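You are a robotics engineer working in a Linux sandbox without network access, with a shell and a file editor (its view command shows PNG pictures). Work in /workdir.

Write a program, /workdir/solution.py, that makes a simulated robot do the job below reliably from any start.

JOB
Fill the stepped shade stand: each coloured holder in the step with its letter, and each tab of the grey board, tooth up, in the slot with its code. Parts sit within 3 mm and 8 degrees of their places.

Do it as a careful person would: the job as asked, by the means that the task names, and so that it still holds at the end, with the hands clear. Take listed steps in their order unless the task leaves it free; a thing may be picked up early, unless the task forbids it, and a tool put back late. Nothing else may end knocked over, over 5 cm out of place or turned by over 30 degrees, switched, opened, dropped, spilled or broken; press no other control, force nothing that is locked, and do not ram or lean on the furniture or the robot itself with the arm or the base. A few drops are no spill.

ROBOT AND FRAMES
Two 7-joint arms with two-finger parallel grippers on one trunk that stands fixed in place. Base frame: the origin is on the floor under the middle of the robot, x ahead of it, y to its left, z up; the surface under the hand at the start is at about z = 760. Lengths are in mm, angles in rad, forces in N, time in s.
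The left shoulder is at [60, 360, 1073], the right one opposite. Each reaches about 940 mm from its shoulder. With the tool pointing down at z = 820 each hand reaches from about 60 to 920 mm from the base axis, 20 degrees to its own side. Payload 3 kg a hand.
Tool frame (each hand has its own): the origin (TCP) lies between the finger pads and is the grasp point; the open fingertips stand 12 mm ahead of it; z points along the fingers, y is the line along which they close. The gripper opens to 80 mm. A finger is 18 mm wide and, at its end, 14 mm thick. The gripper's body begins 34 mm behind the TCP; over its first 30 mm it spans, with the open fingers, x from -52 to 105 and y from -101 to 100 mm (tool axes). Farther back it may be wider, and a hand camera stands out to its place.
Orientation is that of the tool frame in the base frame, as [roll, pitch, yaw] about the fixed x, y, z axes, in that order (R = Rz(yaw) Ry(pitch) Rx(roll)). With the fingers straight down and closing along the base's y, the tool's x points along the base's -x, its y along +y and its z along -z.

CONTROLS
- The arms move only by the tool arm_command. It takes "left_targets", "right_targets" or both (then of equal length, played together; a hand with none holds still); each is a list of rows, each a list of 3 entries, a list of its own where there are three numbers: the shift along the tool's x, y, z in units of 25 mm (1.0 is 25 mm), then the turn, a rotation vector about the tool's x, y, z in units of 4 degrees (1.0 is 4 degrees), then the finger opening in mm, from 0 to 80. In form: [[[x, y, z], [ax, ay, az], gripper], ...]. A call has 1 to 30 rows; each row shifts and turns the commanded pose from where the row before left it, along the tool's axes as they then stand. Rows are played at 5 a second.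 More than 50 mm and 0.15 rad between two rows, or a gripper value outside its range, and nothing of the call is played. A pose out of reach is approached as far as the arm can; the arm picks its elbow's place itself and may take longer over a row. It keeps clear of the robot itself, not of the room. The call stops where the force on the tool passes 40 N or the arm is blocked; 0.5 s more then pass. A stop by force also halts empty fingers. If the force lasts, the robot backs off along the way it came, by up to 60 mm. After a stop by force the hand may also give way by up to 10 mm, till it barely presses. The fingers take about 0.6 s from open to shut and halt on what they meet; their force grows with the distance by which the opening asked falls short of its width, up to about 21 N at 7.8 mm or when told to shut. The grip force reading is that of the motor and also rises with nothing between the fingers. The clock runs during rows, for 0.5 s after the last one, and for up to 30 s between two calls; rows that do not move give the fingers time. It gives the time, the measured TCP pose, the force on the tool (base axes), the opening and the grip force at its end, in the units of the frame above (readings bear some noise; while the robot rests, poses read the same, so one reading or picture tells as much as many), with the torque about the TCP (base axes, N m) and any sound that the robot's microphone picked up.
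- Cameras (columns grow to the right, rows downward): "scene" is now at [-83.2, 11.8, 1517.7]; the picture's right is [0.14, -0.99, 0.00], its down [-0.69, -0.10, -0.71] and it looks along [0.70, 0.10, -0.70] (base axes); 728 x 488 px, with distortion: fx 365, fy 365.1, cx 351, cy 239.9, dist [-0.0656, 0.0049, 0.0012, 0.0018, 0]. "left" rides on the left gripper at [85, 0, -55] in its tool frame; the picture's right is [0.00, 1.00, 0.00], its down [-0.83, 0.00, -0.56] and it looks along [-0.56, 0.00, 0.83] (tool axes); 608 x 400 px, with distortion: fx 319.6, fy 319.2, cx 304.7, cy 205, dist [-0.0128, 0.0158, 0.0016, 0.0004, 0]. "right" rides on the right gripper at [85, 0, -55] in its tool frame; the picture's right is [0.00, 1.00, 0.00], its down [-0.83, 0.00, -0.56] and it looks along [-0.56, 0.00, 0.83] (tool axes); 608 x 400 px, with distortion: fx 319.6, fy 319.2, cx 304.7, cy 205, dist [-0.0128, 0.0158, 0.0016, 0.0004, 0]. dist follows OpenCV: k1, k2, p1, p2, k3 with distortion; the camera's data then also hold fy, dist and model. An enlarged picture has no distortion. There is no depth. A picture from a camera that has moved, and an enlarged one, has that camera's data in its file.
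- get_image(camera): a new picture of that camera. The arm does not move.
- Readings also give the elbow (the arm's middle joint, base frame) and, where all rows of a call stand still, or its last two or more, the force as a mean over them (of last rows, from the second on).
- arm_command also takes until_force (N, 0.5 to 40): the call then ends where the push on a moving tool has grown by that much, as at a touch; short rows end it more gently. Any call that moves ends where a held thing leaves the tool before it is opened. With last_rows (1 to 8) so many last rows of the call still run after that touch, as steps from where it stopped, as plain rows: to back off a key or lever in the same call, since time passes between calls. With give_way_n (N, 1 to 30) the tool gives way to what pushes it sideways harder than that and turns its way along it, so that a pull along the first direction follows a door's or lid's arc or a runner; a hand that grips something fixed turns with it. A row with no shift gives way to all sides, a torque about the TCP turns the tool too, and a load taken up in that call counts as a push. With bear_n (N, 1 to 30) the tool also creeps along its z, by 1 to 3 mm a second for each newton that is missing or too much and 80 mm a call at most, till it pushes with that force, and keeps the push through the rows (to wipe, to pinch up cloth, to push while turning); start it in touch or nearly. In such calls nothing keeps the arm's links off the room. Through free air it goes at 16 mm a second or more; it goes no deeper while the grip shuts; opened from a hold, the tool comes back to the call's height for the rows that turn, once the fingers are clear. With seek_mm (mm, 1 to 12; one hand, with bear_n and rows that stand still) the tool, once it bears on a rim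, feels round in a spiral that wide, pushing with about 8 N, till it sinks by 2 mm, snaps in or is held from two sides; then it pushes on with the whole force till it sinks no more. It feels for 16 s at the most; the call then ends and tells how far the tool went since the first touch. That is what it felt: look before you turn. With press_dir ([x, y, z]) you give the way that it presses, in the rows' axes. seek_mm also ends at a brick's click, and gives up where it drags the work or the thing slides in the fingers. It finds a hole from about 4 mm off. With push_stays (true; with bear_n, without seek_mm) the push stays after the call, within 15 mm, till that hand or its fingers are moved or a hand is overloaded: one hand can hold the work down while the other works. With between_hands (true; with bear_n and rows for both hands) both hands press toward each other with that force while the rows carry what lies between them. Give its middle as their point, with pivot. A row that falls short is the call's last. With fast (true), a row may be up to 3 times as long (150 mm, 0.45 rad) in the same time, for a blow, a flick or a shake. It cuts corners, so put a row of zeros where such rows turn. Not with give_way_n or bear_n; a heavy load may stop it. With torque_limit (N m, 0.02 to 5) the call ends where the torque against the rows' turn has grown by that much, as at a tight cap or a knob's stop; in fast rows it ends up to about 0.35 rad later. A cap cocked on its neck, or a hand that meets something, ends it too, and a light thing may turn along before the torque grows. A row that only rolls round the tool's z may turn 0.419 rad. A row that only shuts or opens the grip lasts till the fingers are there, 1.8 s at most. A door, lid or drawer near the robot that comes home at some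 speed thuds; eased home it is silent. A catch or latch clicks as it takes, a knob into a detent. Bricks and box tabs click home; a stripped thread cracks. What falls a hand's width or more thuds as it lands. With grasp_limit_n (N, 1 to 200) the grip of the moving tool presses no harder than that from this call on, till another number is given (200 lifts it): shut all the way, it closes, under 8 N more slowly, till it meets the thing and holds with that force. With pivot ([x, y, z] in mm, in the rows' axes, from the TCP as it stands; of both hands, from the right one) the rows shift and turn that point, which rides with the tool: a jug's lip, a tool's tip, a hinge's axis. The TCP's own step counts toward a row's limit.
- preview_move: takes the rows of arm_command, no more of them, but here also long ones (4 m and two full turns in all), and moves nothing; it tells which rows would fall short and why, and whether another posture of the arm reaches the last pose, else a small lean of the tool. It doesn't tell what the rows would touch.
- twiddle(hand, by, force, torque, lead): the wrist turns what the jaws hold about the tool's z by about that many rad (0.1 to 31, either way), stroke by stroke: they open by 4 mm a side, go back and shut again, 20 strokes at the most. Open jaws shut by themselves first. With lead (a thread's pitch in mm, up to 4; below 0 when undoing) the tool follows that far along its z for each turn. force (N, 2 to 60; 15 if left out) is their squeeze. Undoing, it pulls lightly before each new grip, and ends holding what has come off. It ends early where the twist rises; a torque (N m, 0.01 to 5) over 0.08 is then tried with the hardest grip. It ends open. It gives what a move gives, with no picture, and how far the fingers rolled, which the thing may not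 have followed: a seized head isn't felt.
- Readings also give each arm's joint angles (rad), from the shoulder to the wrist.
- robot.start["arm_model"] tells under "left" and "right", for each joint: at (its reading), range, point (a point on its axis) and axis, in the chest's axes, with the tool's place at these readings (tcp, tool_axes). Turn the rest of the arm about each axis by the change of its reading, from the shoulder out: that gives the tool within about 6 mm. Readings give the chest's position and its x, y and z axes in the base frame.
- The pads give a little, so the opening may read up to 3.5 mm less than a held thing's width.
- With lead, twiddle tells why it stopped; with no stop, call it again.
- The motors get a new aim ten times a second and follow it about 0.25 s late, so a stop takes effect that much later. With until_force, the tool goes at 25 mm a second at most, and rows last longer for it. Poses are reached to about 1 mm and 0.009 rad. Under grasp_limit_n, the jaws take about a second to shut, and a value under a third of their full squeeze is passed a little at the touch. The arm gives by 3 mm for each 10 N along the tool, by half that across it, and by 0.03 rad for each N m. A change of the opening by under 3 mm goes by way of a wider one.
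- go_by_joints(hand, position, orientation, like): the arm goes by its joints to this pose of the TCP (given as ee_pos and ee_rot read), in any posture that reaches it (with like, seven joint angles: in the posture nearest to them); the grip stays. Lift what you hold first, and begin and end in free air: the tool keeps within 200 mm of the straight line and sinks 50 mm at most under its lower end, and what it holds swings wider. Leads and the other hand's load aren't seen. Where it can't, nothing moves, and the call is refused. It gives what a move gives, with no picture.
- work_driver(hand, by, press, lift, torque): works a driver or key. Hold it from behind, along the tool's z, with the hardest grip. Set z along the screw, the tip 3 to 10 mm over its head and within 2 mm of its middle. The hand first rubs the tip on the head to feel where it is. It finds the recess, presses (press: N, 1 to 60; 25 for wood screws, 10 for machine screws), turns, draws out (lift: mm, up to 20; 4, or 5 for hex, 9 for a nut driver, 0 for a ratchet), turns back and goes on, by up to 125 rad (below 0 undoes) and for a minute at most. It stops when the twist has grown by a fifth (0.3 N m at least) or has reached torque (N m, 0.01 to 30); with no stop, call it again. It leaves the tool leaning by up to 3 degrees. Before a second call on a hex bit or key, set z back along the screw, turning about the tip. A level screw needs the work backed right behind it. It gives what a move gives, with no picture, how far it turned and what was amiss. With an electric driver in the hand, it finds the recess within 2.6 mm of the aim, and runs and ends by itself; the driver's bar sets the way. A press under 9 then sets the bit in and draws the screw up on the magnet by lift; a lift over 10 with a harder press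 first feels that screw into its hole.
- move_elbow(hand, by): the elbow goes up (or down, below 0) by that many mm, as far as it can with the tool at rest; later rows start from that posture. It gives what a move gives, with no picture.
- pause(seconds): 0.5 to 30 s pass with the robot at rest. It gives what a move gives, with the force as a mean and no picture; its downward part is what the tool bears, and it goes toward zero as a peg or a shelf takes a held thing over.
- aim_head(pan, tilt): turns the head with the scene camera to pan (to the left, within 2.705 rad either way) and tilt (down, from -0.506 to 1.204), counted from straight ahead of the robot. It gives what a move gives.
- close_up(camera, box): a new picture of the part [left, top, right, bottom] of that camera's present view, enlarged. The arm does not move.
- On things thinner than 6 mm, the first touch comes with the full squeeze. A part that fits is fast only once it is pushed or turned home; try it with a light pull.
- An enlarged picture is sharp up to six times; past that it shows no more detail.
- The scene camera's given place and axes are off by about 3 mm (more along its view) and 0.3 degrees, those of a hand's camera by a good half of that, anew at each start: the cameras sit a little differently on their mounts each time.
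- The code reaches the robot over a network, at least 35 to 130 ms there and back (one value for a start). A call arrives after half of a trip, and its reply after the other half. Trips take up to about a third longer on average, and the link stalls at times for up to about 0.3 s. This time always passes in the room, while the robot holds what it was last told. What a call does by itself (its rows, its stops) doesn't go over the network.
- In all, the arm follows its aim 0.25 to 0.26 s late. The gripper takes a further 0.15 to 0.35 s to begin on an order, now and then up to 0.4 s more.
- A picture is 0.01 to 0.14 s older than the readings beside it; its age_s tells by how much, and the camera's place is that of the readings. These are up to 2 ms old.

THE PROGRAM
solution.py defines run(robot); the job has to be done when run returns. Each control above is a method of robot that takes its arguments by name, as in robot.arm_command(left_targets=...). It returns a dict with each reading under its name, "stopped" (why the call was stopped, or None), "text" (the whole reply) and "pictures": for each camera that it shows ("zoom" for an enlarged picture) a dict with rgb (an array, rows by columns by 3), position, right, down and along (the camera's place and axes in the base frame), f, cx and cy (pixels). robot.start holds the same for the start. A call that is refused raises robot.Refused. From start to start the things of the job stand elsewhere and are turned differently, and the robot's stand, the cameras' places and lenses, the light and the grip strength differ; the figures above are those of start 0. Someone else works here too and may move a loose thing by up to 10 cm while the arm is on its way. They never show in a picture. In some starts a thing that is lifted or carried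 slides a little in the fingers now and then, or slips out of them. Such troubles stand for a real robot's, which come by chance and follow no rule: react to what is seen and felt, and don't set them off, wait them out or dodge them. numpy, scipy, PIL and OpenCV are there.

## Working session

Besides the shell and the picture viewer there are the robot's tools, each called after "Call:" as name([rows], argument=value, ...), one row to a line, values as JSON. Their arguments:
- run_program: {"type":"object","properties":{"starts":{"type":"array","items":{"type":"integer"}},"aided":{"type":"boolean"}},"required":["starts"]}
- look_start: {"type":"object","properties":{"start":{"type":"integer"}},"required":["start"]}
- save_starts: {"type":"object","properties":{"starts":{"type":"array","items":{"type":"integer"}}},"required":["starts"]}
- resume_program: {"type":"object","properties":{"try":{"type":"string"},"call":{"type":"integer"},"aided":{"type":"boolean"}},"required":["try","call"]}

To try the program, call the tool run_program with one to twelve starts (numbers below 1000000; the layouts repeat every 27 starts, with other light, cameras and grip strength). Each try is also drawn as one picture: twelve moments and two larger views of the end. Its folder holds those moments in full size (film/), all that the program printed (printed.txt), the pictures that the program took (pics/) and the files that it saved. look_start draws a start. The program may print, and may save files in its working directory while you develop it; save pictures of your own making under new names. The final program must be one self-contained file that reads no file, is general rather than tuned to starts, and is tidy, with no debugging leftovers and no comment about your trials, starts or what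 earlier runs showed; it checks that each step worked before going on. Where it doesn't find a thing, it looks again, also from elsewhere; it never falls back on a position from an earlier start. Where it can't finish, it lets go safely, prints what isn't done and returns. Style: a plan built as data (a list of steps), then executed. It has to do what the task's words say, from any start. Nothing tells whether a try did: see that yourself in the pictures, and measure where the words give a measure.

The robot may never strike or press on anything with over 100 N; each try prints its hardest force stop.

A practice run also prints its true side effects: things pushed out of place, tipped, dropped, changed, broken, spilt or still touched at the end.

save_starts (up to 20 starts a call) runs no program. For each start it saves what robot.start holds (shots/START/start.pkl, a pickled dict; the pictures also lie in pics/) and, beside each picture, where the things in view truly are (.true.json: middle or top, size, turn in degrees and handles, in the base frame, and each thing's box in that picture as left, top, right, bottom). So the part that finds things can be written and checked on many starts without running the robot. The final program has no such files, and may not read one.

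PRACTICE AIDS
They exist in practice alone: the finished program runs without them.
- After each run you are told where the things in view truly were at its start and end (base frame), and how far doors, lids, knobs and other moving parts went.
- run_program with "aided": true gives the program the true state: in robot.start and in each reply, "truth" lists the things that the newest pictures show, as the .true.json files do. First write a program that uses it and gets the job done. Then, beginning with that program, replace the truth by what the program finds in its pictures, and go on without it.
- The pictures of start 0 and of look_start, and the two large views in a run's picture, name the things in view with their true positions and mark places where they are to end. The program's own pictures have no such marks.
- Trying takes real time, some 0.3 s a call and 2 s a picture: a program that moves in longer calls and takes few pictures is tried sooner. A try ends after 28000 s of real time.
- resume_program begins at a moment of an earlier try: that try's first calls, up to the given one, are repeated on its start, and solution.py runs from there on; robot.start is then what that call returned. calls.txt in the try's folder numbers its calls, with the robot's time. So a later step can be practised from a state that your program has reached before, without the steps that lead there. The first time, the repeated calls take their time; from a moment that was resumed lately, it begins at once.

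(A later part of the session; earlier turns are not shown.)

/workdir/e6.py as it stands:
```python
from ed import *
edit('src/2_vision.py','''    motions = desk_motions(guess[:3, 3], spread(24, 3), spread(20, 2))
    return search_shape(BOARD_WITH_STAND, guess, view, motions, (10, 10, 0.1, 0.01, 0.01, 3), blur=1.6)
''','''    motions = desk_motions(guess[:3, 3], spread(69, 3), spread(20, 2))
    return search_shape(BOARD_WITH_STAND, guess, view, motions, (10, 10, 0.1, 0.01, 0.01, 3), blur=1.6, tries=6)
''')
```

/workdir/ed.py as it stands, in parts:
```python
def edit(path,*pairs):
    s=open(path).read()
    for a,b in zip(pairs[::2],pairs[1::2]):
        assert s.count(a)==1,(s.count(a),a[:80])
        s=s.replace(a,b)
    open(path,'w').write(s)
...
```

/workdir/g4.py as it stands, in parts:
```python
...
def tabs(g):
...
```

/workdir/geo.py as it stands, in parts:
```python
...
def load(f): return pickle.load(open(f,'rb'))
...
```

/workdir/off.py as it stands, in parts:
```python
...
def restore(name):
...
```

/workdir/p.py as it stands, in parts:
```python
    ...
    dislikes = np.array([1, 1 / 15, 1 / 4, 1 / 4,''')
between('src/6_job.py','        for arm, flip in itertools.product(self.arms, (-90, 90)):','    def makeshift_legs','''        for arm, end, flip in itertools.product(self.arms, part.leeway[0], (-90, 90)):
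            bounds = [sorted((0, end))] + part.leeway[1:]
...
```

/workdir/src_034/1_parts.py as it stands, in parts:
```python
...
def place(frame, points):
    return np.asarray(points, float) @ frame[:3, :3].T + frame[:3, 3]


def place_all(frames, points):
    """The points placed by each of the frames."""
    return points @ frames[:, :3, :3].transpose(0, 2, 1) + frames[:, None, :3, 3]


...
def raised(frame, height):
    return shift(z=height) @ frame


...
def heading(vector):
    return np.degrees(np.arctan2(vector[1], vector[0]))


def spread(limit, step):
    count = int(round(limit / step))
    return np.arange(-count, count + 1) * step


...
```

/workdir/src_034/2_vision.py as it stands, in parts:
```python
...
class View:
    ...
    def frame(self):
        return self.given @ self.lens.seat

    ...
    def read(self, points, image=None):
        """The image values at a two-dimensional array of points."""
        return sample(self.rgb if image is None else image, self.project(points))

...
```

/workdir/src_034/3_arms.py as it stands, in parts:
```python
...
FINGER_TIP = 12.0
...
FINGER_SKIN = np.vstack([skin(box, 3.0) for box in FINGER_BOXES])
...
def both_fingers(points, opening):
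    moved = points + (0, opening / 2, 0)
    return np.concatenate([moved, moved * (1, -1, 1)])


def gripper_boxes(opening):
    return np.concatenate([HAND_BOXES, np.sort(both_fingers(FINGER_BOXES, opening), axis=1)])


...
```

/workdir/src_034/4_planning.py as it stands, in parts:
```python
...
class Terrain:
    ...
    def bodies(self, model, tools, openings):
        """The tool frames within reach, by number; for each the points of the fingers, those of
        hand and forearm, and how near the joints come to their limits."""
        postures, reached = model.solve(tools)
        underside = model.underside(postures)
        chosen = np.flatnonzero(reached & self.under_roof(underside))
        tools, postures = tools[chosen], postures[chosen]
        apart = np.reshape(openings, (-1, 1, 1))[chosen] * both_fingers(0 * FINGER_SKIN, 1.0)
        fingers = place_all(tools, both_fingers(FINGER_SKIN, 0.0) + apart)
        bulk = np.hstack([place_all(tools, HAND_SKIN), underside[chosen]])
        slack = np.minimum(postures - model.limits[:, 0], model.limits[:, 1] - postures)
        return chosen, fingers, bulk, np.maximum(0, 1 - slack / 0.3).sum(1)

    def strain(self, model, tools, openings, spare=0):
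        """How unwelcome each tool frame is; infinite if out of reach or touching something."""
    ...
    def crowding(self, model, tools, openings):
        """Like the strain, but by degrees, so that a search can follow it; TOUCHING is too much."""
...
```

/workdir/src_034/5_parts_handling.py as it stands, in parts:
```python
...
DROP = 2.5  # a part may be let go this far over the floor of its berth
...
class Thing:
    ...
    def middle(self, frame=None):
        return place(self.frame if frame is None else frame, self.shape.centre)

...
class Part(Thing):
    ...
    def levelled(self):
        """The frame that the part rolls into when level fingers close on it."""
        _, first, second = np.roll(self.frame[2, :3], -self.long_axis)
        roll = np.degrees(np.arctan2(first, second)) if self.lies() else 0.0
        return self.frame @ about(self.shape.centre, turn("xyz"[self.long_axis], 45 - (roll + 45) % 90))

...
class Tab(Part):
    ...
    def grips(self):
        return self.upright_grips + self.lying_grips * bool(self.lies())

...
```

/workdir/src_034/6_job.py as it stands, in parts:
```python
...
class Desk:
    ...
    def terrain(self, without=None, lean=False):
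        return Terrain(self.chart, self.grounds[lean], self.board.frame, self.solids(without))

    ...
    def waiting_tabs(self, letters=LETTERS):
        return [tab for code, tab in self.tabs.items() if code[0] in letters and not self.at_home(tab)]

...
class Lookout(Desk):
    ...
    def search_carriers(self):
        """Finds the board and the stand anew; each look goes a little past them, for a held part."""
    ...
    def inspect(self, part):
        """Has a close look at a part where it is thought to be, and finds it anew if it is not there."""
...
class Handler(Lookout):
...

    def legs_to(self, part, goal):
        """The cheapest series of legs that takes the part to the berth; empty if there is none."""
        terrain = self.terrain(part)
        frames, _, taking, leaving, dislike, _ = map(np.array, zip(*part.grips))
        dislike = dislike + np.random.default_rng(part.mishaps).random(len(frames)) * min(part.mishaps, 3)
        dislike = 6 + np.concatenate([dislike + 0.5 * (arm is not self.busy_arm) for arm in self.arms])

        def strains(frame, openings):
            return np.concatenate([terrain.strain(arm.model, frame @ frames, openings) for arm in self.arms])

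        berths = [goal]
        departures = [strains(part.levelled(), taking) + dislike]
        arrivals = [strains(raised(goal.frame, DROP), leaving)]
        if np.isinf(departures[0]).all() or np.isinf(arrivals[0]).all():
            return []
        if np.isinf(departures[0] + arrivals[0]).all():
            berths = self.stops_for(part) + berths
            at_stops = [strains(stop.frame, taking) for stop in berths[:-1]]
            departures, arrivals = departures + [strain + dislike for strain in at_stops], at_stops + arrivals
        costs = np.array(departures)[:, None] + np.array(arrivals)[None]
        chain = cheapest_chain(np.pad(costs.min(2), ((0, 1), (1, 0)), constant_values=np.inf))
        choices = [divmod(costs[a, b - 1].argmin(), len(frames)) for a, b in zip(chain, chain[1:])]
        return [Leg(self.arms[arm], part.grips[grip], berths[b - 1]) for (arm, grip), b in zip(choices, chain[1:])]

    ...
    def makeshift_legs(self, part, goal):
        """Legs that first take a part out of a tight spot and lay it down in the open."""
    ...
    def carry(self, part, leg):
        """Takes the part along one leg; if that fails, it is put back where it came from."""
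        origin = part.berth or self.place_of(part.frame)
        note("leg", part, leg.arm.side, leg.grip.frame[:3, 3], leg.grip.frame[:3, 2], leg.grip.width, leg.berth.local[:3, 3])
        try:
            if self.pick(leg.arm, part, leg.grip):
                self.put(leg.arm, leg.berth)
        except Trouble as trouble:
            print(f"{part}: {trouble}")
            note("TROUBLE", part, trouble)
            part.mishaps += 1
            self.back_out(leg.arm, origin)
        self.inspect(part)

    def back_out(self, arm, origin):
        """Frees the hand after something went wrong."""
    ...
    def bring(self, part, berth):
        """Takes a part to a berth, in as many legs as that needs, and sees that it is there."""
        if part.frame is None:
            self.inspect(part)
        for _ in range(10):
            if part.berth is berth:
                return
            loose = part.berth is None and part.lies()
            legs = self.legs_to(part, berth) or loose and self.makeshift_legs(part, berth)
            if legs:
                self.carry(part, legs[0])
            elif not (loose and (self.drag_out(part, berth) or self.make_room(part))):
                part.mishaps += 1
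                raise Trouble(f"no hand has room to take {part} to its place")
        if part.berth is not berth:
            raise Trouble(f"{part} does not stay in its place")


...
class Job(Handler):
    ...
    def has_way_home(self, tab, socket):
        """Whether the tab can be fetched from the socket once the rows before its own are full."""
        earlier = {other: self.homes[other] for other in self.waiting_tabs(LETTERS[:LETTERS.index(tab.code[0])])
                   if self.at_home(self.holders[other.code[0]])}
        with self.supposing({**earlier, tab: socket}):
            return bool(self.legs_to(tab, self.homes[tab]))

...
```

```bash
cd /workdir; cat > t85.py <<'EOF'
exec(open('off.py').read())
for n in (261,326,378):
    j=restore(f'034_start1089_{n}');t=j.tabs['C1']
    print(n,'way',j.has_way_home(t,t.berth),[(l.arm.side,l.grip.width,l.grip.frame[:3,2]) for l in j.legs_to(t,j.homes[t])])
    for lean in (False,True):
      T=j.terrain(t,lean)
      fr=np.array([g.frame for g in t.grips]);tk=np.array([g.taking for g in t.grips]);lv=np.array([g.leaving for g in t.grips])
      for a in j.arms:
        s=T.strain(a.model,t.frame@fr,tk);h=T.strain(a.model,raised(j.homes[t].frame,DROP)@fr,lv);c=T.crowding(a.model,t.frame@fr,tk)
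        print(lean,a.side,'take',[(k,t.grips[k].width,round(s[k],1)) for k in np.flatnonzero(np.isfinite(s))],'home',np.isfinite(h).sum(),'crowd',np.sort(c)[:6])
EOF
python3 t85.py; python3 - <<'EOF'
import numpy as np,cv2
ims=[]
for r in ('034_start1089','034_start1116'):
    m=np.load(f'/workdir/runs/{r}/heights.npy')
    for h in m: ims.append(cv2.resize(cv2.applyColorMap(np.clip(h,0,255).astype(np.uint8),cv2.COLORMAP_TURBO)[::-1,::-1][40:200,150:380],None,fx=3.5,fy=3.5,interpolation=0))
cv2.imwrite('/workdir/v/a.png',np.vstack([np.hstack(ims[:2]),np.hstack(ims[2:])]))
EOF
```

```text
261 way True [('right', 9.6, array([ 0.,  0., -1.]))]
False left take [(np.int64(2), 9.6, np.float64(1.0)), (np.int64(3), 9.6, np.float64(0.0)), (np.int64(6), 9.6, np.float64(0.0)), (np.int64(7), 9.6, np.float64(0.0)), (np.int64(10), 9.6, np.float64(0.0)), (np.int64(11), 9.6, np.float64(0.0)), (np.int64(14), 9.6, np.float64(1.6)), (np.int64(15), 9.6, np.float64(1.5)), (np.int64(38), 9.6, np.float64(1.0)), (np.int64(39), 9.6, np.float64(0.0)), (np.int64(42), 9.6, np.float64(1.0)), (np.int64(43), 9.6, np.float64(0.0)), (np.int64(46), 9.6, np.float64(0.0)), (np.int64(47), 9.6, np.float64(0.0)), (np.int64(50), 9.6, np.float64(1.6)), (np.int64(51), 9.6, np.float64(1.5))] home 50 crowd [0. 0. 0. 0. 0. 0.]
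False right take [(np.int64(10), 9.6, np.float64(1.5)), (np.int64(11), 9.6, np.float64(1.4)), (np.int64(14), 9.6, np.float64(0.2)), (np.int64(15), 9.6, np.float64(0.2)), (np.int64(18), 9.6, np.float64(0.0)), (np.int64(19), 9.6, np.float64(0.0)), (np.int64(22), 9.6, np.float64(1.0)), (np.int64(23), 9.6, np.float64(1.0)), (np.int64(26), 9.6, np.float64(3.0)), (np.int64(27), 9.6, np.float64(3.0)), (np.int64(46), 9.6, np.float64(1.5)), (np.int64(47), 9.6, np.float64(1.4)), (np.int64(50), 9.6, np.float64(0.2)), (np.int64(51), 9.6, np.float64(0.2)), (np.int64(54), 9.6, np.float64(3.0)), (np.int64(55), 9.6, np.float64(0.0))] home 52 crowd [0.   0.   0.   0.18 0.18 0.24]
True left take [(np.int64(2), 9.6, np.float64(1.0)), (np.int64(3), 9.6, np.float64(0.0)), (np.int64(6), 9.6, np.float64(0.0)), (np.int64(7), 9.6, np.float64(0.0)), (np.int64(10), 9.6, np.float64(0.0)), (np.int64(11), 9.6, np.float64(0.0)), (np.int64(14), 9.6, np.float64(1.6)), (np.int64(15), 9.6, np.float64(1.5)), (np.int64(38), 9.6, np.float64(1.0)), (np.int64(39), 9.6, np.float64(0.0)), (np.int64(42), 9.6, np.float64(1.0)), (np.int64(43), 9.6, np.float64(0.0)), (np.int64(46), 9.6, np.float64(0.0)), (np.int64(47), 9.6, np.float64(0.0)), (np.int64(50), 9.6, np.float64(1.6)), (np.int64(51), 9.6, np.float64(1.5))] home 50 crowd [0. 0. 0. 0. 0. 0.]
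True right take [(np.int64(10), 9.6, np.float64(1.5)), (np.int64(11), 9.6, np.float64(1.4)), (np.int64(14), 9.6, np.float64(0.2)), (np.int64(15), 9.6, np.float64(0.2)), (np.int64(16), 3.0, np.float64(2.6)), (np.int64(17), 3.0, np.float64(2.6)), (np.int64(18), 9.6, np.float64(0.0)), (np.int64(19), 9.6, np.float64(0.0)), (np.int64(22), 9.6, np.float64(0.0)), (np.int64(23), 9.6, np.float64(0.0)), (np.int64(26), 9.6, np.float64(0.0)), (np.int64(27), 9.6, np.float64(0.0)), (np.int64(30), 9.6, np.float64(3.0)), (np.int64(31), 9.6, np.float64(1.0)), (np.int64(45), 3.0, np.float64(3.0)), (np.int64(46), 9.6, np.float64(1.5)), (np.int64(47), 9.6, np.float64(1.4)), (np.int64(48), 3.0, np.float64(3.0)), (np.int64(49), 3.0, np.float64(1.0)), (np.int64(50), 9.6, np.float64(0.2)), (np.int64(51), 9.6, np.float64(0.2)), (np.int64(52), 3.0, np.float64(1.0)), (np.int64(53), 3.0, np.float64(1.0)), (np.int64(54), 9.6, np.float64(0.0)), (np.int64(55), 9.6, np.float64(0.0)), (np.int64(58), 9.6, np.float64(0.0)), (np.int64(59), 9.6, np.float64(0.0))] home 52 crowd [0. 0. 0. 0. 0. 0.]
326 way False []
False left take [] home 50 crowd [61.96 61.96 61.99 61.99 61.99 61.99]
False right take [] home 52 crowd [ 9.7  10.14 10.52 10.89 55.2  58.98]
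True left take [] home 50 crowd [58.64 60.88 61.25 61.96 61.96 61.99]
True right take [(np.int64(16), 3.0, np.float64(4.6)), (np.int64(17), 3.0, np.float64(4.6)), (np.int64(26), 9.6, np.float64(3.0)), (np.int64(27), 9.6, np.float64(3.0)), (np.int64(30), 9.6, np.float64(3.0)), (np.int64(31), 9.6, np.float64(1.0)), (np.int64(48), 3.0, np.float64(3.0)), (np.int64(49), 3.0, np.float64(3.0)), (np.int64(52), 3.0, np.float64(1.0)), (np.int64(53), 3.0, np.float64(1.0))] home 52 crowd [2.93 3.   3.07 3.12 3.13 3.14]
378 way False []
False left take [] home 21 crowd [62.02 62.02 62.24 62.24 62.63 62.63]
False right take [] home 21 crowd [62.67 63.27 63.29 63.59 64.01 64.1 ]
True left take [] home 21 crowd [62.02 62.02 62.24 62.24 62.63 62.63]
True right take [(np.int64(52), 3.0, np.float64(1.0)), (np.int64(53), 3.0, np.float64(1.0))] home 21 crowd [ 3.04  3.14 10.03 10.34 10.34 10.88]
```

View /workdir/v/a.png

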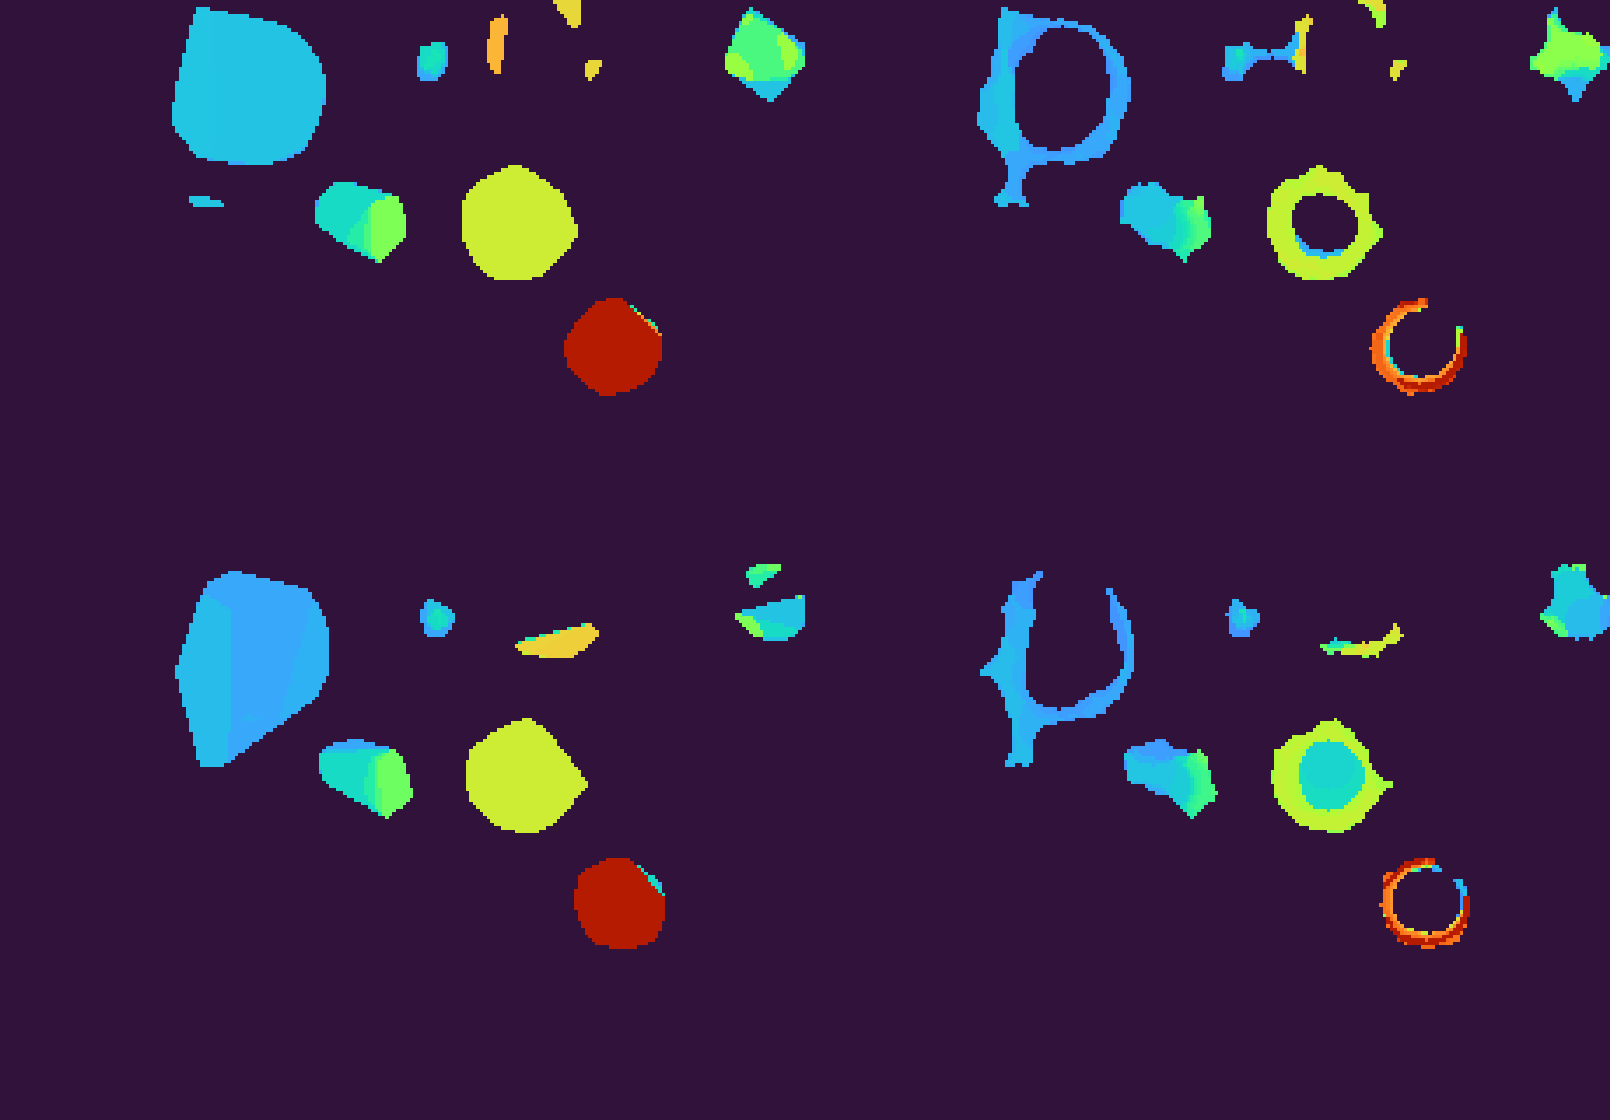

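```bash
cd /workdir; cat exp/e6.py; cat ed.py; cat exp/t75a.txt | head -70; grep -n "makeshift" runs/034_start1203/notes.txt | head -30 | cut -c1-150
```

```text
_rng = np.random.default_rng()
_put = Handler.put
_drops = [0]
def _drop_put(self, arm, berth):
    part = self.held
    if not isinstance(part, Tab) or part.mishaps or _rng.random() < 0.6 or _drops[0] > 3 or any(p.berth is None for p in self.tabs.values() if p is not part):
        return _put(self, arm, berth)
    _drops[0] += 1
    goal = raised(berth.frame @ self.grip.frame, berth.depth + 12)
    carried = np.vstack([both_fingers(FINGER_SKIN, 3), place(inv(self.grip.frame), part.shape.skin)])
    frames, _ = self.terrain(part).route(arm.model, [arm.aim, goal], carried)
    arm.move(frames[:_rng.integers(1, len(frames) + 1)], wait=1)
    note("DROP", part, (arm.pose @ inv(self.grip.frame))[:3, 3])
    arm.set_fingers(20.0)
    arm.set_fingers(0.0)
    raise Trouble("dropped on purpose")
Handler.put = _drop_put
def edit(path,*pairs):
    s=open(path).read()
    for a,b in zip(pairs[::2],pairs[1::2]):
        assert s.count(a)==1,(s.count(a),a[:80])
        s=s.replace(a,b)
    open(path,'w').write(s)
def between(path,a,b,new):
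    s=open(path).read();i=s.index(a);j=s.index(b,i) if b else len(s)
    open(path,'w').write(s[:i]+new+s[j:])
0 layout 22 C1 10 [120. -10.  -4.] 116 FAIL [] 144
1 layout 12 C2 10 [ 46. -79.   2.] -177 FAIL [] 523
2 layout 22 C1 8 [  43. -102.    2.] -139 ok ['rm', 'R+45'] 100
3 layout 21 B2 5 [97. 87.  2.] 107 ok ['lm', 'R+45'] 52
4 layout 19 B4 7 [-35. 146.   2.] -35 ok ['rm', 'L+60', 'r'] 102
5 layout 18 B2 4 [28. 91.  2.] 0 ok ['drag', 'L+79m', 'R+45'] 383
6 layout 12 C3 8 [98. 21.  2.] 90 FAIL ['C4:r+22'] 453
7 layout 25 C4 10 [ 39. 105.   2.] -61 ok ['rm', 'R+60', 'l'] 48
8 layout 19 A4 0 [-44. -81.   2.] 119 ok ['L+81m', 'L+60'] 41
9 layout 11 C2 11 [ -16. -137.    2.] 116 ok ['lm', 'R+60', 'l'] 51
216:[312 t538.4] makeshift tab B4 left -90 68.66 [-0.09, -9.31, 2.92, -2.97, 1.45, -0.19]
217:[312 t538.4] makeshift tab B4 left 90 69.39 [-0.76, 7.81, 2.89, -11.28, -17.24, -0.03]
218:[312 t538.4] makeshift tab B4 left -90 35.9 [0.13, -14.14, 2.71, -32.82, -24.34, -0.47]
219:[312 t538.4] makeshift tab B4 left 90 69.93 [0.03, 7.3, 2.15, -6.96, -18.78, -0.49]
220:[312 t538.4] makeshift tab B4 right -90 141.8 [-0.35, -0.45, 2.94, -41.13, 27.21, -0.0]
221:[312 t538.4] makeshift tab B4 right 90 137.26 [-0.21, 2.64, 1.28, -27.06, 29.39, -0.5]
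222:[312 t538.4] makeshift tab B4 right -90 400.71 [0.04, 0.4, 1.27, 0.94, -2.78, 0.45]
223:[312 t538.4] makeshift tab B4 right 90 105.27 [0.26, 22.34, 2.81, -12.09, 32.43, -0.07]
224:[312 t538.4] makeshift tab B4 left -90 77.45 [0.38, -1.02, 2.22, -29.38, -17.92, 0.02]
225:[312 t538.4] makeshift tab B4 left -90 65.86 [0.12, -7.41, 2.84, -6.7, 0.67, 0.31]
226:[312 t538.4] makeshift tab B4 left -90 61.21 [-0.91, -1.53, 2.79, 7.64, -13.77, -0.15]
227:[312 t538.4] makeshift tab B4 left -90 61.95 [-0.99, -1.29, 2.91, 8.89, -13.47, -0.01]
228:[312 t538.4] makeshift tab B4 left 90 61.24 [-0.98, 2.0, 2.82, 3.03, -14.64, -0.2]
229:[312 t538.4] makeshift tab B4 left 90 70.97 [-0.09, 8.03, 2.39, -3.28, -15.22, -0.01]
244:[336 t607.5] makeshift tab B4 left -90 32.83 [-0.05, -20.42, 2.59, -36.84, -29.17, -0.05]
245:[336 t607.5] makeshift tab B4 left 90 30.01 [-0.04, 22.02, 2.83, -36.7, -31.3, -0.23]
246:[336 t607.5] makeshift tab B4 left -90 28.78 [0.08, -18.95, 2.76, -38.32, -30.37, 0.21]
247:[336 t607.5] makeshift tab B4 left 90 28.7 [0.2, 19.81, 2.58, -37.43, -28.33, -0.24]
248:[336 t607.5] makeshift tab B4 right -90 143.15 [-0.39, -3.1, 2.96, -18.33, 32.49, -0.36]
249:[336 t607.5] makeshift tab B4 right 90 142.07 [-0.38, 2.17, 2.4, -28.26, 27.3, 0.18]
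250:[336 t607.5] makeshift tab B4 right -90 105.29 [0.24, -19.58, 2.15, -10.38, 28.95, -0.43]
251:[336 t607.5] makeshift tab B4 right 90 103.67 [0.18, 22.75, 2.96, -18.26, 24.44, -0.42]
252:[336 t607.5] makeshift tab B4 left 90 86.65 [0.18, 2.25, 1.49, -28.41, -17.06, 0.02]
253:[336 t607.5] makeshift tab B4 left 90 39.45 [0.19, 5.09, 2.58, -22.81, -24.99, 0.4]
254:[336 t607.5] makeshift tab B4 left -90 40.33 [0.26, -1.83, 2.31, -27.21, -24.42, 0.15]
255:[336 t607.5] makeshift tab B4 left -90 34.05 [0.17, -7.33, 2.93, -35.19, -26.84, 0.24]
256:[336 t607.5] makeshift tab B4 left 90 64.27 [-0.99, 0.84, 2.99, 3.54, -28.42, -0.22]
257:[336 t607.5] makeshift tab B4 left 90 76.16 [-0.66, 6.2, 2.23, -12.28, -22.53, 0.43]
271:[356 t663.4] makeshift tab B4 left -90 58.25 [-0.17, -18.46, 2.05, 0.35, -0.7, 0.02]
272:[356 t663.4] makeshift tab B4 left 90 61.74 [-0.77, 21.61, 2.32, -4.28, -15.11, -0.15]
```

```bash
cd /workdir; sed -n 1,655p src/2_vision.py | grep -n "^def \|^class \|^[A-Z_, ]* = " | head -80; sed -n '/^class LabelFinder/,/^def surface_points/p' src/2_vision.py | head -150
```

```text
3:class Lens:
23:def camera_frame(picture):
27:def blocked(points, eye, solids):
40:class View:
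97:def sample(image, pixels):
103:def disc(radius):
107:def across(along):
114:EDGE_CONTRAST = 4.0
115:AIMING_ERROR = 0.0015
118:def nearest_edges(view, pixels, along, reach):
132:def fit_shape(shape, frame, views, doubt, reaches=(2.0, 1.2, 0.8)):
168:def search_shape(shape, frame, view, motions, doubt, blur=0.8, tries=4):
191:def edge_field(view, sigma):
199:def desk_motions(centre, slides, yaws=(0,), lifts=(0,)):
208:HUES = {"A": 5.0, "B": 52.0, "C": 208.0}
211:def colourfulness(rgb, white, letter):
221:def colour_letter_costs(colour, white):
227:def likeness(a, b):
232:def facing(view, frame, face):
238:def print_match(letter, frame, view):
257:def code_matches(frame, view):
272:class Chart:
309:def mean_under(image, mask):
313:BOARD_GUESSES = 3
316:def guess_board(view):
333:def fit_board(guess, view):
339:def refit_board(board, view):
345:def calibrate(board, views):
374:def board_white(views, board):
383:def patch_costs(view, board, x, z):
391:def step_letters(views, board):
400:def guess_holder(letter, views, chart):
418:HOLDER_RESTS = [(0, 12.0), (90, 12.0), (-90, 12.0), (180, 12.0), (59, 13.4), (-59, 13.4)]
419:HOLDER_DOUBT = (5, 5, 5, 8, 6, 6)
422:def refit_holder(letter, frame, view, reach=6.0):
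429:def fit_holder(letter, guesses, view):
445:def refit_level(shape, frame, view, reach):
453:def find_level(shape, frame, view):
462:BAND_TINTS = {"A": (0.8, -0.35, -0.45), "B": (0.5, 0.3, -0.8), "C": (-0.72, 0.05, 0.68)}
463:BAND_MIDDLE = np.array([-TAB_HALF[0], 0, np.mean(TAB_BAND)])
464:TAB_TURNS = np.array([turn("z", yaw) @ turn("y", 90 - pitch) @ turn("z", roll) @ shift(*-BAND_MIDDLE)
467:CODE_FACE = tab_face(-1, TAB_CODE_Z, 15)._replace(height=9)
468:CODE_SPOTS = face_points(CODE_FACE)[1::3, 1::3].reshape(-1, 3)
469:BAND_SPOTS = np.array([BAND_MIDDLE + (0, y, z + dz) for z in (0, -7.5, 7.5) for y in (-3, 0, 3) for dz in (-2, 0, 2)])
470:CODE_INK = {code: cv2.GaussianBlur(printed(CODE_FACE, [(code, 0, 0)], 8.6), (0, 0), 1.8)[1::3, 1::3].ravel()
472:ANY_CODE = np.linalg.qr(np.c_[np.ones(len(CODE_SPOTS)), CODE_SPOTS[:, 1:], np.mean(list(CODE_INK.values()), 0)])[0]
475:def tint(view, letter):
484:class LabelFinder:
531:def small_moves(round_number):
536:def climb(finders, frames, patient=False):
548:def fit_tab(finder, guess, others):
562:def resting_tab(frame, grounds):
578:BASELINE = 30.0
579:LOWEST, TALLEST = 44.0, 280.0
580:NEAR_ENOUGH, FARTHEST = 480.0, 620.0
581:MISMATCH_UNIT = 20000
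584:def texture(view):
591:def mismatches(view, others, nearnesses):
608:def surface_points(view, others):
628:def clutter_edges(chart, points, ranges):
640:def clutter_heights(tops):
class LabelFinder:
    """Looks in a view for a tab's label: its code, and the coloured band on grey next to that."""

    def __init__(self, code, view, spot):
        self.code, self.view, self.distance = code, view, norm(spot - view.eye)
        self.dark = -cv2.GaussianBlur(view.rgb.mean(2), (0, 0), 0.3 * view.pixels_per_mm(spot))
        self.tint = tint(view, code[0])

    def matches(self, frames):
        """How well the view shows the label for each frame of the tab; 1 is best.

        Half of the score is for what sets the code apart from any other code.
        """
        rays = self.view.eye - frames[:, :3, 3]
        tints = self.view.read(place_all(frames, BAND_SPOTS), self.tint).reshape(len(frames), 3, -1).mean(2)
        score = 0.6 * (np.minimum((tints[:, 0] - tints[:, 1:].max(1)) / 0.6, 1) - 1)
        score -= -(frames[:, :3, 0] * rays).sum(1) < 0.35 * norm(rays, axis=1)
        dark = self.view.read(place_all(frames, CODE_SPOTS), self.dark)
        for common in (ANY_CODE[:, :3], ANY_CODE):
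            seen, ink = (shades - shades @ common @ common.T for shades in (dark, CODE_INK[self.code]))
            score += 0.5 * seen @ ink / (norm(ink) * (norm(seen, axis=1) + 10))
        return score

    def bands(self, count=14):
        """Points that may be the band: coloured, with no colour on two opposite sides."""
        scale = self.view.focal / self.distance
        tints, angles = cv2.GaussianBlur(self.tint, (0, 0), 1.2 * scale), np.arange(8) * np.pi / 8
        merit = tints - np.min([np.maximum(np.roll(tints, step, (0, 1)), np.roll(tints, -step, (0, 1)))
                                for step in np.int32(7 * scale * np.c_[np.sin(angles), np.cos(angles)])], 0)
        peaks = np.argwhere((merit > 0.2) & (merit == cv2.dilate(merit, disc(int(3.5 * scale)))))
        pixels = peaks[np.argsort(-merit[tuple(peaks.T)])[:count], ::-1]
        rays = np.c_[(pixels - self.view.middle) / self.view.focal, np.ones(len(pixels))]
        return place(self.view.frame, rays * self.distance / norm(rays, axis=1, keepdims=True))

    def slid(self, frames, slides):
        """The frames, each moved along the line of sight by each of the distances."""
        ray = place(frames[0], BAND_MIDDLE) - self.view.eye
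        return np.concatenate([shift(*slide * ray / norm(ray)) @ frames for slide in slides])

    def guess(self):
        """The best fit of the label; its distance from the camera is vague."""
        facing_turns = TAB_TURNS[TAB_TURNS[:, :3, 0] @ self.view.frame[:3, 2] > 0.1]
        fits = [climb([self], self.slid(shift(*band) @ facing_turns, (-40, -5))) for band in self.bands()]
        return max(fits, key=lambda fit: fit.support, default=Fit(None, 0.0))


@functools.lru_cache
def small_moves(round_number):
    steps = np.random.default_rng(round_number).normal(size=(40, 6)) * (0.8, 0.8, 0.8, 0.07, 0.07, 0.14)
    return np.array([np.eye(4)] + [about(CODE_FACE.middle, motion_of(step * 0.8 ** round_number)) for step in steps])


def climb(finders, frames, patient=False):
    """The best fit of a label that small moves from the frames lead to."""
    for round_number in range(12 if patient else 9):
        merit = np.mean([finder.matches(frames) for finder in finders], 0)
        best = frames[np.argsort(-merit)[:8]]
        if not patient and merit.max() < min(0.1 + 0.12 * round_number, 0.6):
            break
        moved = (best[:, None] @ small_moves(round_number)).reshape(-1, 4, 4)
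        frames = np.concatenate([moved, finders[0].slid(best, (-8, -3, 3, 8))])
    return Fit(best[0], merit.max())


def fit_tab(finder, guess, others):
    """The tab that a finder has guessed, made exact by other views; label and edges count alike."""
    finders = [finder] + [LabelFinder(finder.code, view, guess[:3, 3]) for view in others]
    rough = climb(finders, finder.slid(guess[None], spread(50, 2)), patient=True)
    turned = shift(*place(rough.frame, BAND_MIDDLE)) @ TAB_TURNS
    lengthwise, crosswise = (turned[:, :3, axis] @ finder.view.frame[:3, 2] > 0 for axis in (2, 1))
    fits = []
    for frames in [rough.frame[None]] + [turned[2 * lengthwise + crosswise == slope] for slope in range(4)]:
        label = climb(finders, frames, patient=True)
        edges = fit_shape(TAB, label.frame, [each.view for each in finders], (1, 1, 1, 3, 3, 5), (1.2, 0.8))
        fits.append(Fit(edges.frame, (label.support + edges.support) / 2))
    return max(fits, key=lambda fit: fit.support)


def resting_tab(frame, grounds):
    """A tab's frame with its front up, or else to the left or the robot (front and back look alike).

    A tab that nearly lies flat on one of the grounds is taken to do so exactly.
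    """
    frame = max((frame, frame @ turn("z", 180)), key=lambda f: 0.5 * f[2, 1] - f[2, 0] + 0.3 * f[0, 0])
    x, y, z = place(frame, TAB.centre)
    for ground in grounds:
        if frame[2, 0] < -0.97 and abs(frame[2, 2]) < 0.14 and abs(ground + TAB_REST - z) < 2.5:
            return (shift(x, y, ground + TAB_REST) @ turn("z", heading(frame[:, 2])) @ turn("y", 90 - TAB_SLANT)
                    @ shift(*-TAB.centre))
    return frame


# ---------------------------------------------------------------------------- mapping the clutter

BASELINE = 30.0
LOWEST, TALLEST = 44.0, 280.0
NEAR_ENOUGH, FARTHEST = 480.0, 620.0
MISMATCH_UNIT = 20000


def texture(view):
    """The colours and shading slopes of a picture; these do not change with the exposure."""
    red, green, blue = cv2.split(cv2.GaussianBlur(np.log(view.rgb + 15), (0, 0), 0.8))
    grey = (red + green + blue) / 12
    return np.dstack([red - green, blue - green, cv2.Sobel(grey, -1, 1, 0), cv2.Sobel(grey, -1, 0, 1)])


def mismatches(view, others, nearnesses):
    """For each inverse depth and pixel, how much the other views differ from the view there."""
    size, own = view.rgb.shape[1::-1], texture(view)
    lens = np.array([[view.focal, 0, view.middle[0]], [0, view.focal, view.middle[1]], [0, 0, 1]])
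    costs = np.zeros((*size[::-1], len(nearnesses)), np.uint16)
    for other in others:
        motion, image = inv(other.frame) @ view.frame, texture(other)
        clear = np.float32(~other.covered())
        for k, nearness in enumerate(nearnesses):
            plane = lens @ (motion[:3, :3] + np.outer(motion[:3, 3], (0, 0, nearness))) @ inv(lens)
            there, seen = (cv2.warpPerspective(layer, inv(plane), size) for layer in (image, clear))
            difference = cv2.transform(cv2.absdiff(there, own), np.ones((1, 4)))
            cost = cv2.blur(np.minimum(difference, 0.35), (5, 5)) / len(others) + (seen < 0.5)
            costs[..., k] += np.uint16(MISMATCH_UNIT * cost)
    return costs


def surface_points(view, others):
```

```bash
cd /workdir; python3 - <<'EOF'
from ed import *
edit('src/3_arms.py',
'''def gripper_boxes(opening):''','''def jaws(opening):
    """Points on both fingers and on the path of their tips as they close."""
    path = [(x, share * opening, FINGER_TIP) for x in spread(9, 4.5) for share in spread(0.4, 0.1)]
    return np.vstack([both_fingers(FINGER_SKIN, opening), path])


def gripper_boxes(opening):''')
edit('src/4_planning.py',
'''        apart = np.reshape(openings, (-1, 1, 1))[chosen] * both_fingers(0 * FINGER_SKIN, 1.0)
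        fingers = place_all(tools, both_fingers(FINGER_SKIN, 0.0) + apart)
''','''        shut, parted = jaws(0.0), jaws(1.0)
        fingers = place_all(tools, shut + np.reshape(openings, (-1, 1, 1))[chosen] * (parted - shut))
''')
edit('src/6_job.py',
'''    def legs_to(self, part, goal):
        """The cheapest series of legs that takes the part to the berth; empty if there is none."""
        terrain = self.terrain(part)
''','''    def legs_to(self, part, goal, lean=False, spare=0):
        """The cheapest series of legs that takes the part to the berth; empty if there is none.

        spare is how much more room than usual the hand is to have where it first takes the part.
        """
        terrain = self.terrain(part, lean)
''',
'''        def strains(frame, openings):
            return np.concatenate([terrain.strain(arm.model, frame @ frames, openings) for arm in self.arms])
''','''        def strains(frame, openings, more=0):
            return np.concatenate([terrain.strain(arm.model, frame @ frames, openings, more) for arm in self.arms])
''',
'''[strains(part.levelled(), taking) + dislike]''','''[strains(part.levelled(), taking, spare) + dislike]''',
'''            return bool(self.legs_to(tab, self.homes[tab]))''','''            return bool(self.legs_to(tab, self.homes[tab], spare=2))''',
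'''            legs = self.legs_to(part, berth) or loose and self.makeshift_legs(part, berth)
''','''            legs = self.legs_to(part, berth) or (
                self.makeshift_legs(part, berth) if loose else self.legs_to(part, berth, lean=True))
''',
'''            self.back_out(leg.arm, origin)
        self.inspect(part)
''','''            self.back_out(leg.arm, origin)
            self.search_carriers()
        self.inspect(part)
''')
EOF
sed -n '/^def clutter_edges/,$p' src/2_vision.py
cat > t86.py <<'EOF'
exec(open('t75.py').read().split("def case")[0])
VERB=True
for n in sys.argv[1:]:
    j=restore(f'034_start1203_{n}');j.log=[];t=j.subject=j.tabs['B4'];t0=time.time()
    print(place(inv(j.board.frame),t.middle()),heading(t.frame[:,2]),[(x.code,x.berth.local[:2,3]) for x in j.waiting_tabs() if x.berth])
    try: j.bring(t,j.homes[t]);res='ok'
    except Trouble as e: res='FAIL'
    print(n,res,j.log,round(time.time()-t0),flush=True)
EOF
(timeout 550 python3 t86.py 312 > f1.txt &  timeout 550 python3 t86.py 356 > f2.txt; wait); cat f1.txt f2.txt | cut -c1-160
```

```text
def clutter_edges(chart, points, ranges):
    """How high the points reach over the desk; those seen from afar only count where none is close."""
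    near = ranges < NEAR_ENOUGH
    points = points[near | (KDTree(points[near]).query(points, distance_upper_bound=41)[0] > 40)]
    levels = np.arange(LOWEST, TALLEST, 4.0)
    cells = np.c_[chart.cells(points), (points[:, 2] - DESK_Z - LOWEST) // 4].astype(int)
    counts = np.zeros((*chart.xy.shape[:2], len(levels)), np.float32)
    np.add.at(counts, tuple(cells[((cells >= 0) & (cells < counts.shape)).all(1)].T), 1)
    dense = (counts > 0) & (27 * ndimage.uniform_filter(counts, 3) > 7.5)
    return (dense * np.float32(levels + 4)).max(2)


def clutter_heights(tops):
    """Two maps of the things whose edges reach so high: a generous one and a lean one."""
    heights = np.zeros_like(tops)
    for level in np.arange(LOWEST + 4, TALLEST, 8.0):
        blobs, count = ndimage.label(ndimage.binary_dilation(tops >= level, iterations=3))
        for cells in ((blobs == k + 1) & (tops >= level) for k in range(count)):
            if cells.sum() < 12 and not heights[cells].any():
                tops = tops * ~cells
                continue
            filled = np.zeros_like(heights)
            hull = cv2.convexHull(cv2.findNonZero(np.uint8(cells)))
            cv2.fillConvexPoly(filled, hull, float(min(tops[cells].max(), level * (1 + level / 270))))
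            heights = np.maximum(heights, filled)
    return heights, cv2.morphologyEx(tops, cv2.MORPH_CLOSE, disc(7))


[ 23.73 108.     2.62] 83.3842905215706 [('C1', array([   8., -108.])), ('C2', array([   8., -142.])), ('C3', array([  8., 108.])), ('C4', array([ 60., 142.]))]
     makeshift tab B4 left -90 63.7 [-1.0, -0.8, 2.7, 7.0, -12.8, 0.0]
     makeshift tab B4 left 90 64.1 [-1.0, 2.8, 2.8, 3.8, -12.1, 0.0]
     makeshift tab B4 left -90 69.5 [0.1, 8.7, 2.9, -31.8, -24.2, -0.5]
     makeshift tab B4 left 90 115.6 [0.5, 1.0, 2.9, -6.9, -24.2, -0.2]
     makeshift tab B4 right -90 140.0 [-0.0, 1.3, 2.7, -39.2, 30.4, 0.0]
     makeshift tab B4 right 90 137.6 [-0.3, 3.1, 2.3, -27.0, 29.7, -0.3]
     makeshift tab B4 right -90 140.8 [0.0, 1.2, 1.9, -37.0, 31.0, 0.0]
     makeshift tab B4 right 90 139.2 [0.1, -1.8, 2.4, -33.2, 31.3, 0.0]
     makeshift tab B4 left -90 61.4 [-1.0, -2.0, 2.9, 5.5, -16.2, -0.4]
     makeshift tab B4 left -90 61.4 [-0.9, -0.9, 2.9, 8.0, -15.7, 0.2]
     makeshift tab B4 left 90 63.5 [-1.0, -0.5, 3.0, 11.2, -24.8, -0.1]
     makeshift tab B4 left 90 61.4 [-1.0, 2.7, 2.8, 3.7, -16.2, 0.3]
     makeshift tab B4 left -90 75.0 [0.1, 1.7, 2.6, -30.9, -23.2, 0.0]
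     makeshift tab B4 left -90 69.5 [0.1, 4.2, 3.0, -31.6, -24.8, -0.4]
     makeshift tab B4 left -90 54.7 [-0.4, -9.3, 2.7, 5.7, -30.1, -0.0]
     makeshift tab B4 left 90 55.3 [-0.4, 10.0, 2.9, 3.4, -32.6, 0.2]
     makeshift tab B4 left -90 57.9 [0.0, -9.8, 2.4, 5.4, -19.5, 0.2]
     makeshift tab B4 left 90 58.0 [0.0, 10.2, 2.7, 5.4, -19.3, -0.2]
     makeshift tab B4 right -90 400.6 [-0.1, 0.9, 0.6, -2.2, 1.4, -0.3]
     makeshift tab B4 right 90 400.8 [-0.1, -0.5, 1.0, -5.6, 0.8, 0.4]
     makeshift tab B4 right -90 400.5 [0.2, -1.8, 0.4, -1.0, -0.8, 0.0]
     makeshift tab B4 right 90 400.4 [0.1, 0.3, 0.0, 1.2, -2.3, -0.1]
     makeshift tab B4 left -90 58.1 [-0.3, 0.1, 2.6, 0.1, -32.0, -0.1]
     makeshift tab B4 left -90 54.9 [-0.5, -9.1, 2.5, 7.9, -31.7, 0.2]
     makeshift tab B4 left 90 58.0 [-0.4, 0.2, 2.5, 1.5, -33.6, 0.1]
     makeshift tab B4 left 90 55.5 [-0.4, 9.2, 2.3, 6.2, -34.1, 0.3]
     makeshift tab B4 left -90 59.8 [0.0, -1.8, 2.4, 13.2, -14.9, 0.3]
     makeshift tab B4 left -90 59.0 [0.0, -8.6, 2.7, 17.3, -16.0, -0.1]
     makeshift tab B4 left -90 63.0 [-0.0, 13.1, 2.9, 35.1, -32.7, -0.1]
     makeshift tab B4 left 90 63.1 [-0.0, -10.8, 2.9, 34.8, -33.7, 0.3]
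     makeshift tab B4 left -90 59.5 [0.4, -6.4, 2.6, 36.1, -28.6, 0.4]
     makeshift tab B4 left 90 58.7 [0.5, 6.8, 2.5, 34.2, -30.9, 0.4]
     makeshift tab B4 right -90 400.6 [-0.1, 1.2, 0.2, 2.3, -2.7, -0.5]
     makeshift tab B4 right 90 400.7 [-0.3, -3.1, 0.2, -2.8, -0.6, 0.1]
     makeshift tab B4 right -90 400.9 [0.2, -2.6, 0.4, 6.3, -1.2, -0.0]
     makeshift tab B4 right 90 400.7 [0.3, 0.9, 0.2, -3.4, -1.7, -0.0]
     makeshift tab B4 left 90 62.0 [0.3, 2.0, 2.9, 38.9, -33.5, 0.2]
     makeshift tab B4 left 90 58.5 [0.4, 7.1, 2.6, 35.0, -30.6, 0.4]
     makeshift tab B4 left -90 62.1 [0.3, -2.2, 2.6, 36.9, -31.7, 0.3]
     makeshift tab B4 left -90 58.2 [0.5, -6.4, 2.6, 36.3, -29.2, 0.2]
     makeshift tab B4 left -90 64.3 [-0.0, -2.3, 3.0, 37.3, -32.0, 0.4]
     makeshift tab B4 left -90 63.7 [-0.0, 8.9, 2.9, 37.1, -32.5, -0.2]
     makeshift tab B4 left -90 6.6 [-1.0, -0.2, 2.8, 6.6, -21.0, 0.0]
     makeshift tab B4 left 90 10.1 [-1.0, 1.1, 2.9, 1.1, -15.7, 0.0]
     makeshift tab B4 left -90 56.3 [0.3, -1.0, 2.3, -12.5, -0.2, -0.3]
     makeshift tab B4 left 90 64.5 [0.0, 2.0, 2.3, -11.2, -16.0, -0.0]
     makeshift tab B4 right -90 138.6 [-0.1, 0.8, 3.0, -36.2, 29.0, -0.5]
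     makeshift tab B4 right 90 135.1 [-0.0, 0.0, 3.0, -31.0, 30.3, -0.1]
     makeshift tab B4 right -90 139.8 [0.0, 1.2, 2.8, -38.3, 31.7, -0.1]
     makeshift tab B4 right 90 136.5 [0.0, -0.8, 2.9, -33.7, 31.6, 0.1]
312 ok ['C3:l-22', 'lm', 'L+60', 'l-8'] 65
[ 14.57 112.07   2.91] 90.01770988656331 [('C1', array([   8., -108.])), ('C2', array([   8., -142.])), ('C3', array([  8., 108.])), ('C4', array([ 60., 142.]))
     makeshift tab B4 left -90 109.2 [-0.8, -22.8, 2.8, 5.5, -4.0, 0.4]
     makeshift tab B4 left 90 108.9 [-1.0, 19.5, 2.9, -0.7, -16.4, 0.3]
     makeshift tab B4 left -90 107.5 [0.5, -22.1, 2.4, -5.0, 7.9, -0.5]
     makeshift tab B4 left 90 75.0 [0.5, -4.3, 1.4, 33.0, -34.2, -0.1]
     makeshift tab B4 right -90 144.3 [-1.0, 0.3, 2.0, -47.3, 24.8, -0.5]
     makeshift tab B4 right 90 137.6 [-0.8, -0.2, 2.9, -21.1, 28.6, -0.2]
     makeshift tab B4 right -90 138.8 [0.4, 6.8, 2.8, -42.3, 31.0, 0.0]
     makeshift tab B4 right 90 128.7 [0.3, 22.5, 2.4, -9.2, 33.4, 0.3]
     makeshift tab B4 left 90 83.5 [0.5, 2.2, 1.7, 38.1, -33.2, 0.2]
     makeshift tab B4 left 90 110.3 [0.3, -4.9, 2.7, -21.1, -13.7, 0.3]
     makeshift tab B4 left -90 80.2 [0.5, -2.0, 2.4, -41.1, -22.8, -0.2]
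     makeshift tab B4 left -90 107.2 [0.5, 5.4, 2.4, -13.5, -0.2, 0.3]
     makeshift tab B4 left 90 83.8 [-0.9, -0.8, 2.9, 28.6, -27.8, 0.3]
     makeshift tab B4 left 90 89.7 [-1.0, 1.1, 3.0, 7.3, -15.9, 0.4]
     makeshift tab B4 left -90 50.5 [-0.9, -22.3, 2.8, 10.9, -13.3, -0.0]
     makeshift tab B4 left 90 50.1 [-0.9, 20.7, 2.4, 3.9, -29.9, -0.1]
     makeshift tab B4 left -90 52.3 [0.0, 20.7, 2.7, 32.9, -8.4, -0.5]
     makeshift tab B4 left 90 52.2 [0.0, 21.3, 2.3, 1.0, -11.4, 0.3]
     makeshift tab B4 right -90 401.1 [-0.3, 2.9, 0.6, 7.5, 0.6, -0.5]
     makeshift tab B4 right 90 400.5 [-0.1, 0.2, 0.0, 0.4, -3.4, -0.2]
     makeshift tab B4 right -90 400.6 [0.2, 0.0, 0.6, 1.6, 1.5, -0.0]
     makeshift tab B4 right 90 400.6 [0.1, -4.1, 0.9, 0.8, -0.3, 0.3]
     makeshift tab B4 left 90 54.4 [-0.4, -1.1, 2.3, 6.1, -17.6, -0.3]
     makeshift tab B4 left 90 52.4 [-0.4, -4.6, 2.3, 16.2, -18.3, 0.5]
     makeshift tab B4 left -90 54.5 [-0.4, 0.8, 2.6, 6.1, -18.0, 0.1]
     makeshift tab B4 left -90 52.1 [-0.4, 5.3, 2.1, 15.3, -9.4, 0.1]
     makeshift tab B4 left 90 57.0 [0.5, -1.5, 1.3, -4.6, -7.4, -0.2]
     makeshift tab B4 left 90 55.3 [0.0, -3.3, 2.2, 28.9, -22.5, -0.1]
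     makeshift tab B4 left -90 53.8 [-0.8, -21.5, 2.3, -1.1, -6.1, 0.3]
     makeshift tab B4 left 90 39.0 [-1.0, 2.0, 2.9, 2.8, -19.8, -0.2]
     makeshift tab B4 left -90 51.7 [0.3, 4.5, 2.4, -16.0, 0.4, -0.1]
     makeshift tab B4 left 90 54.6 [0.4, 22.9, 2.1, -13.1, -0.3, -0.4]
     makeshift tab B4 right -90 143.6 [-0.9, 0.2, 2.7, -47.7, 23.4, -0.2]
     makeshift tab B4 right 90 134.1 [-0.0, -5.3, 2.8, -31.3, 31.0, 0.0]
     makeshift tab B4 right -90 400.8 [0.2, 1.3, 1.4, -1.9, 0.5, 0.3]
     makeshift tab B4 right 90 134.5 [0.2, -5.7, 2.7, -34.4, 31.7, -0.0]
     makeshift tab B4 left 90 52.8 [-1.0, -0.1, 2.9, 0.2, -23.0, -0.1]
     makeshift tab B4 left 90 21.4 [-1.0, 1.9, 2.8, -1.8, -19.6, 0.3]
     makeshift tab B4 left -90 56.2 [0.1, 2.2, 2.2, -10.6, 2.1, -0.3]
     makeshift tab B4 left -90 51.6 [0.4, 4.1, 2.6, -15.4, 4.4, -0.1]
     makeshift tab B4 left -90 31.7 [-1.0, -1.7, 2.6, 1.0, -18.0, 0.0]
     makeshift tab B4 left -90 53.6 [-0.0, 4.8, 2.1, -21.8, -3.8, -0.2]
356 ok ['C3:l-22', 'lm', 'L+60', 'L+60', 'l-8'] 59
```

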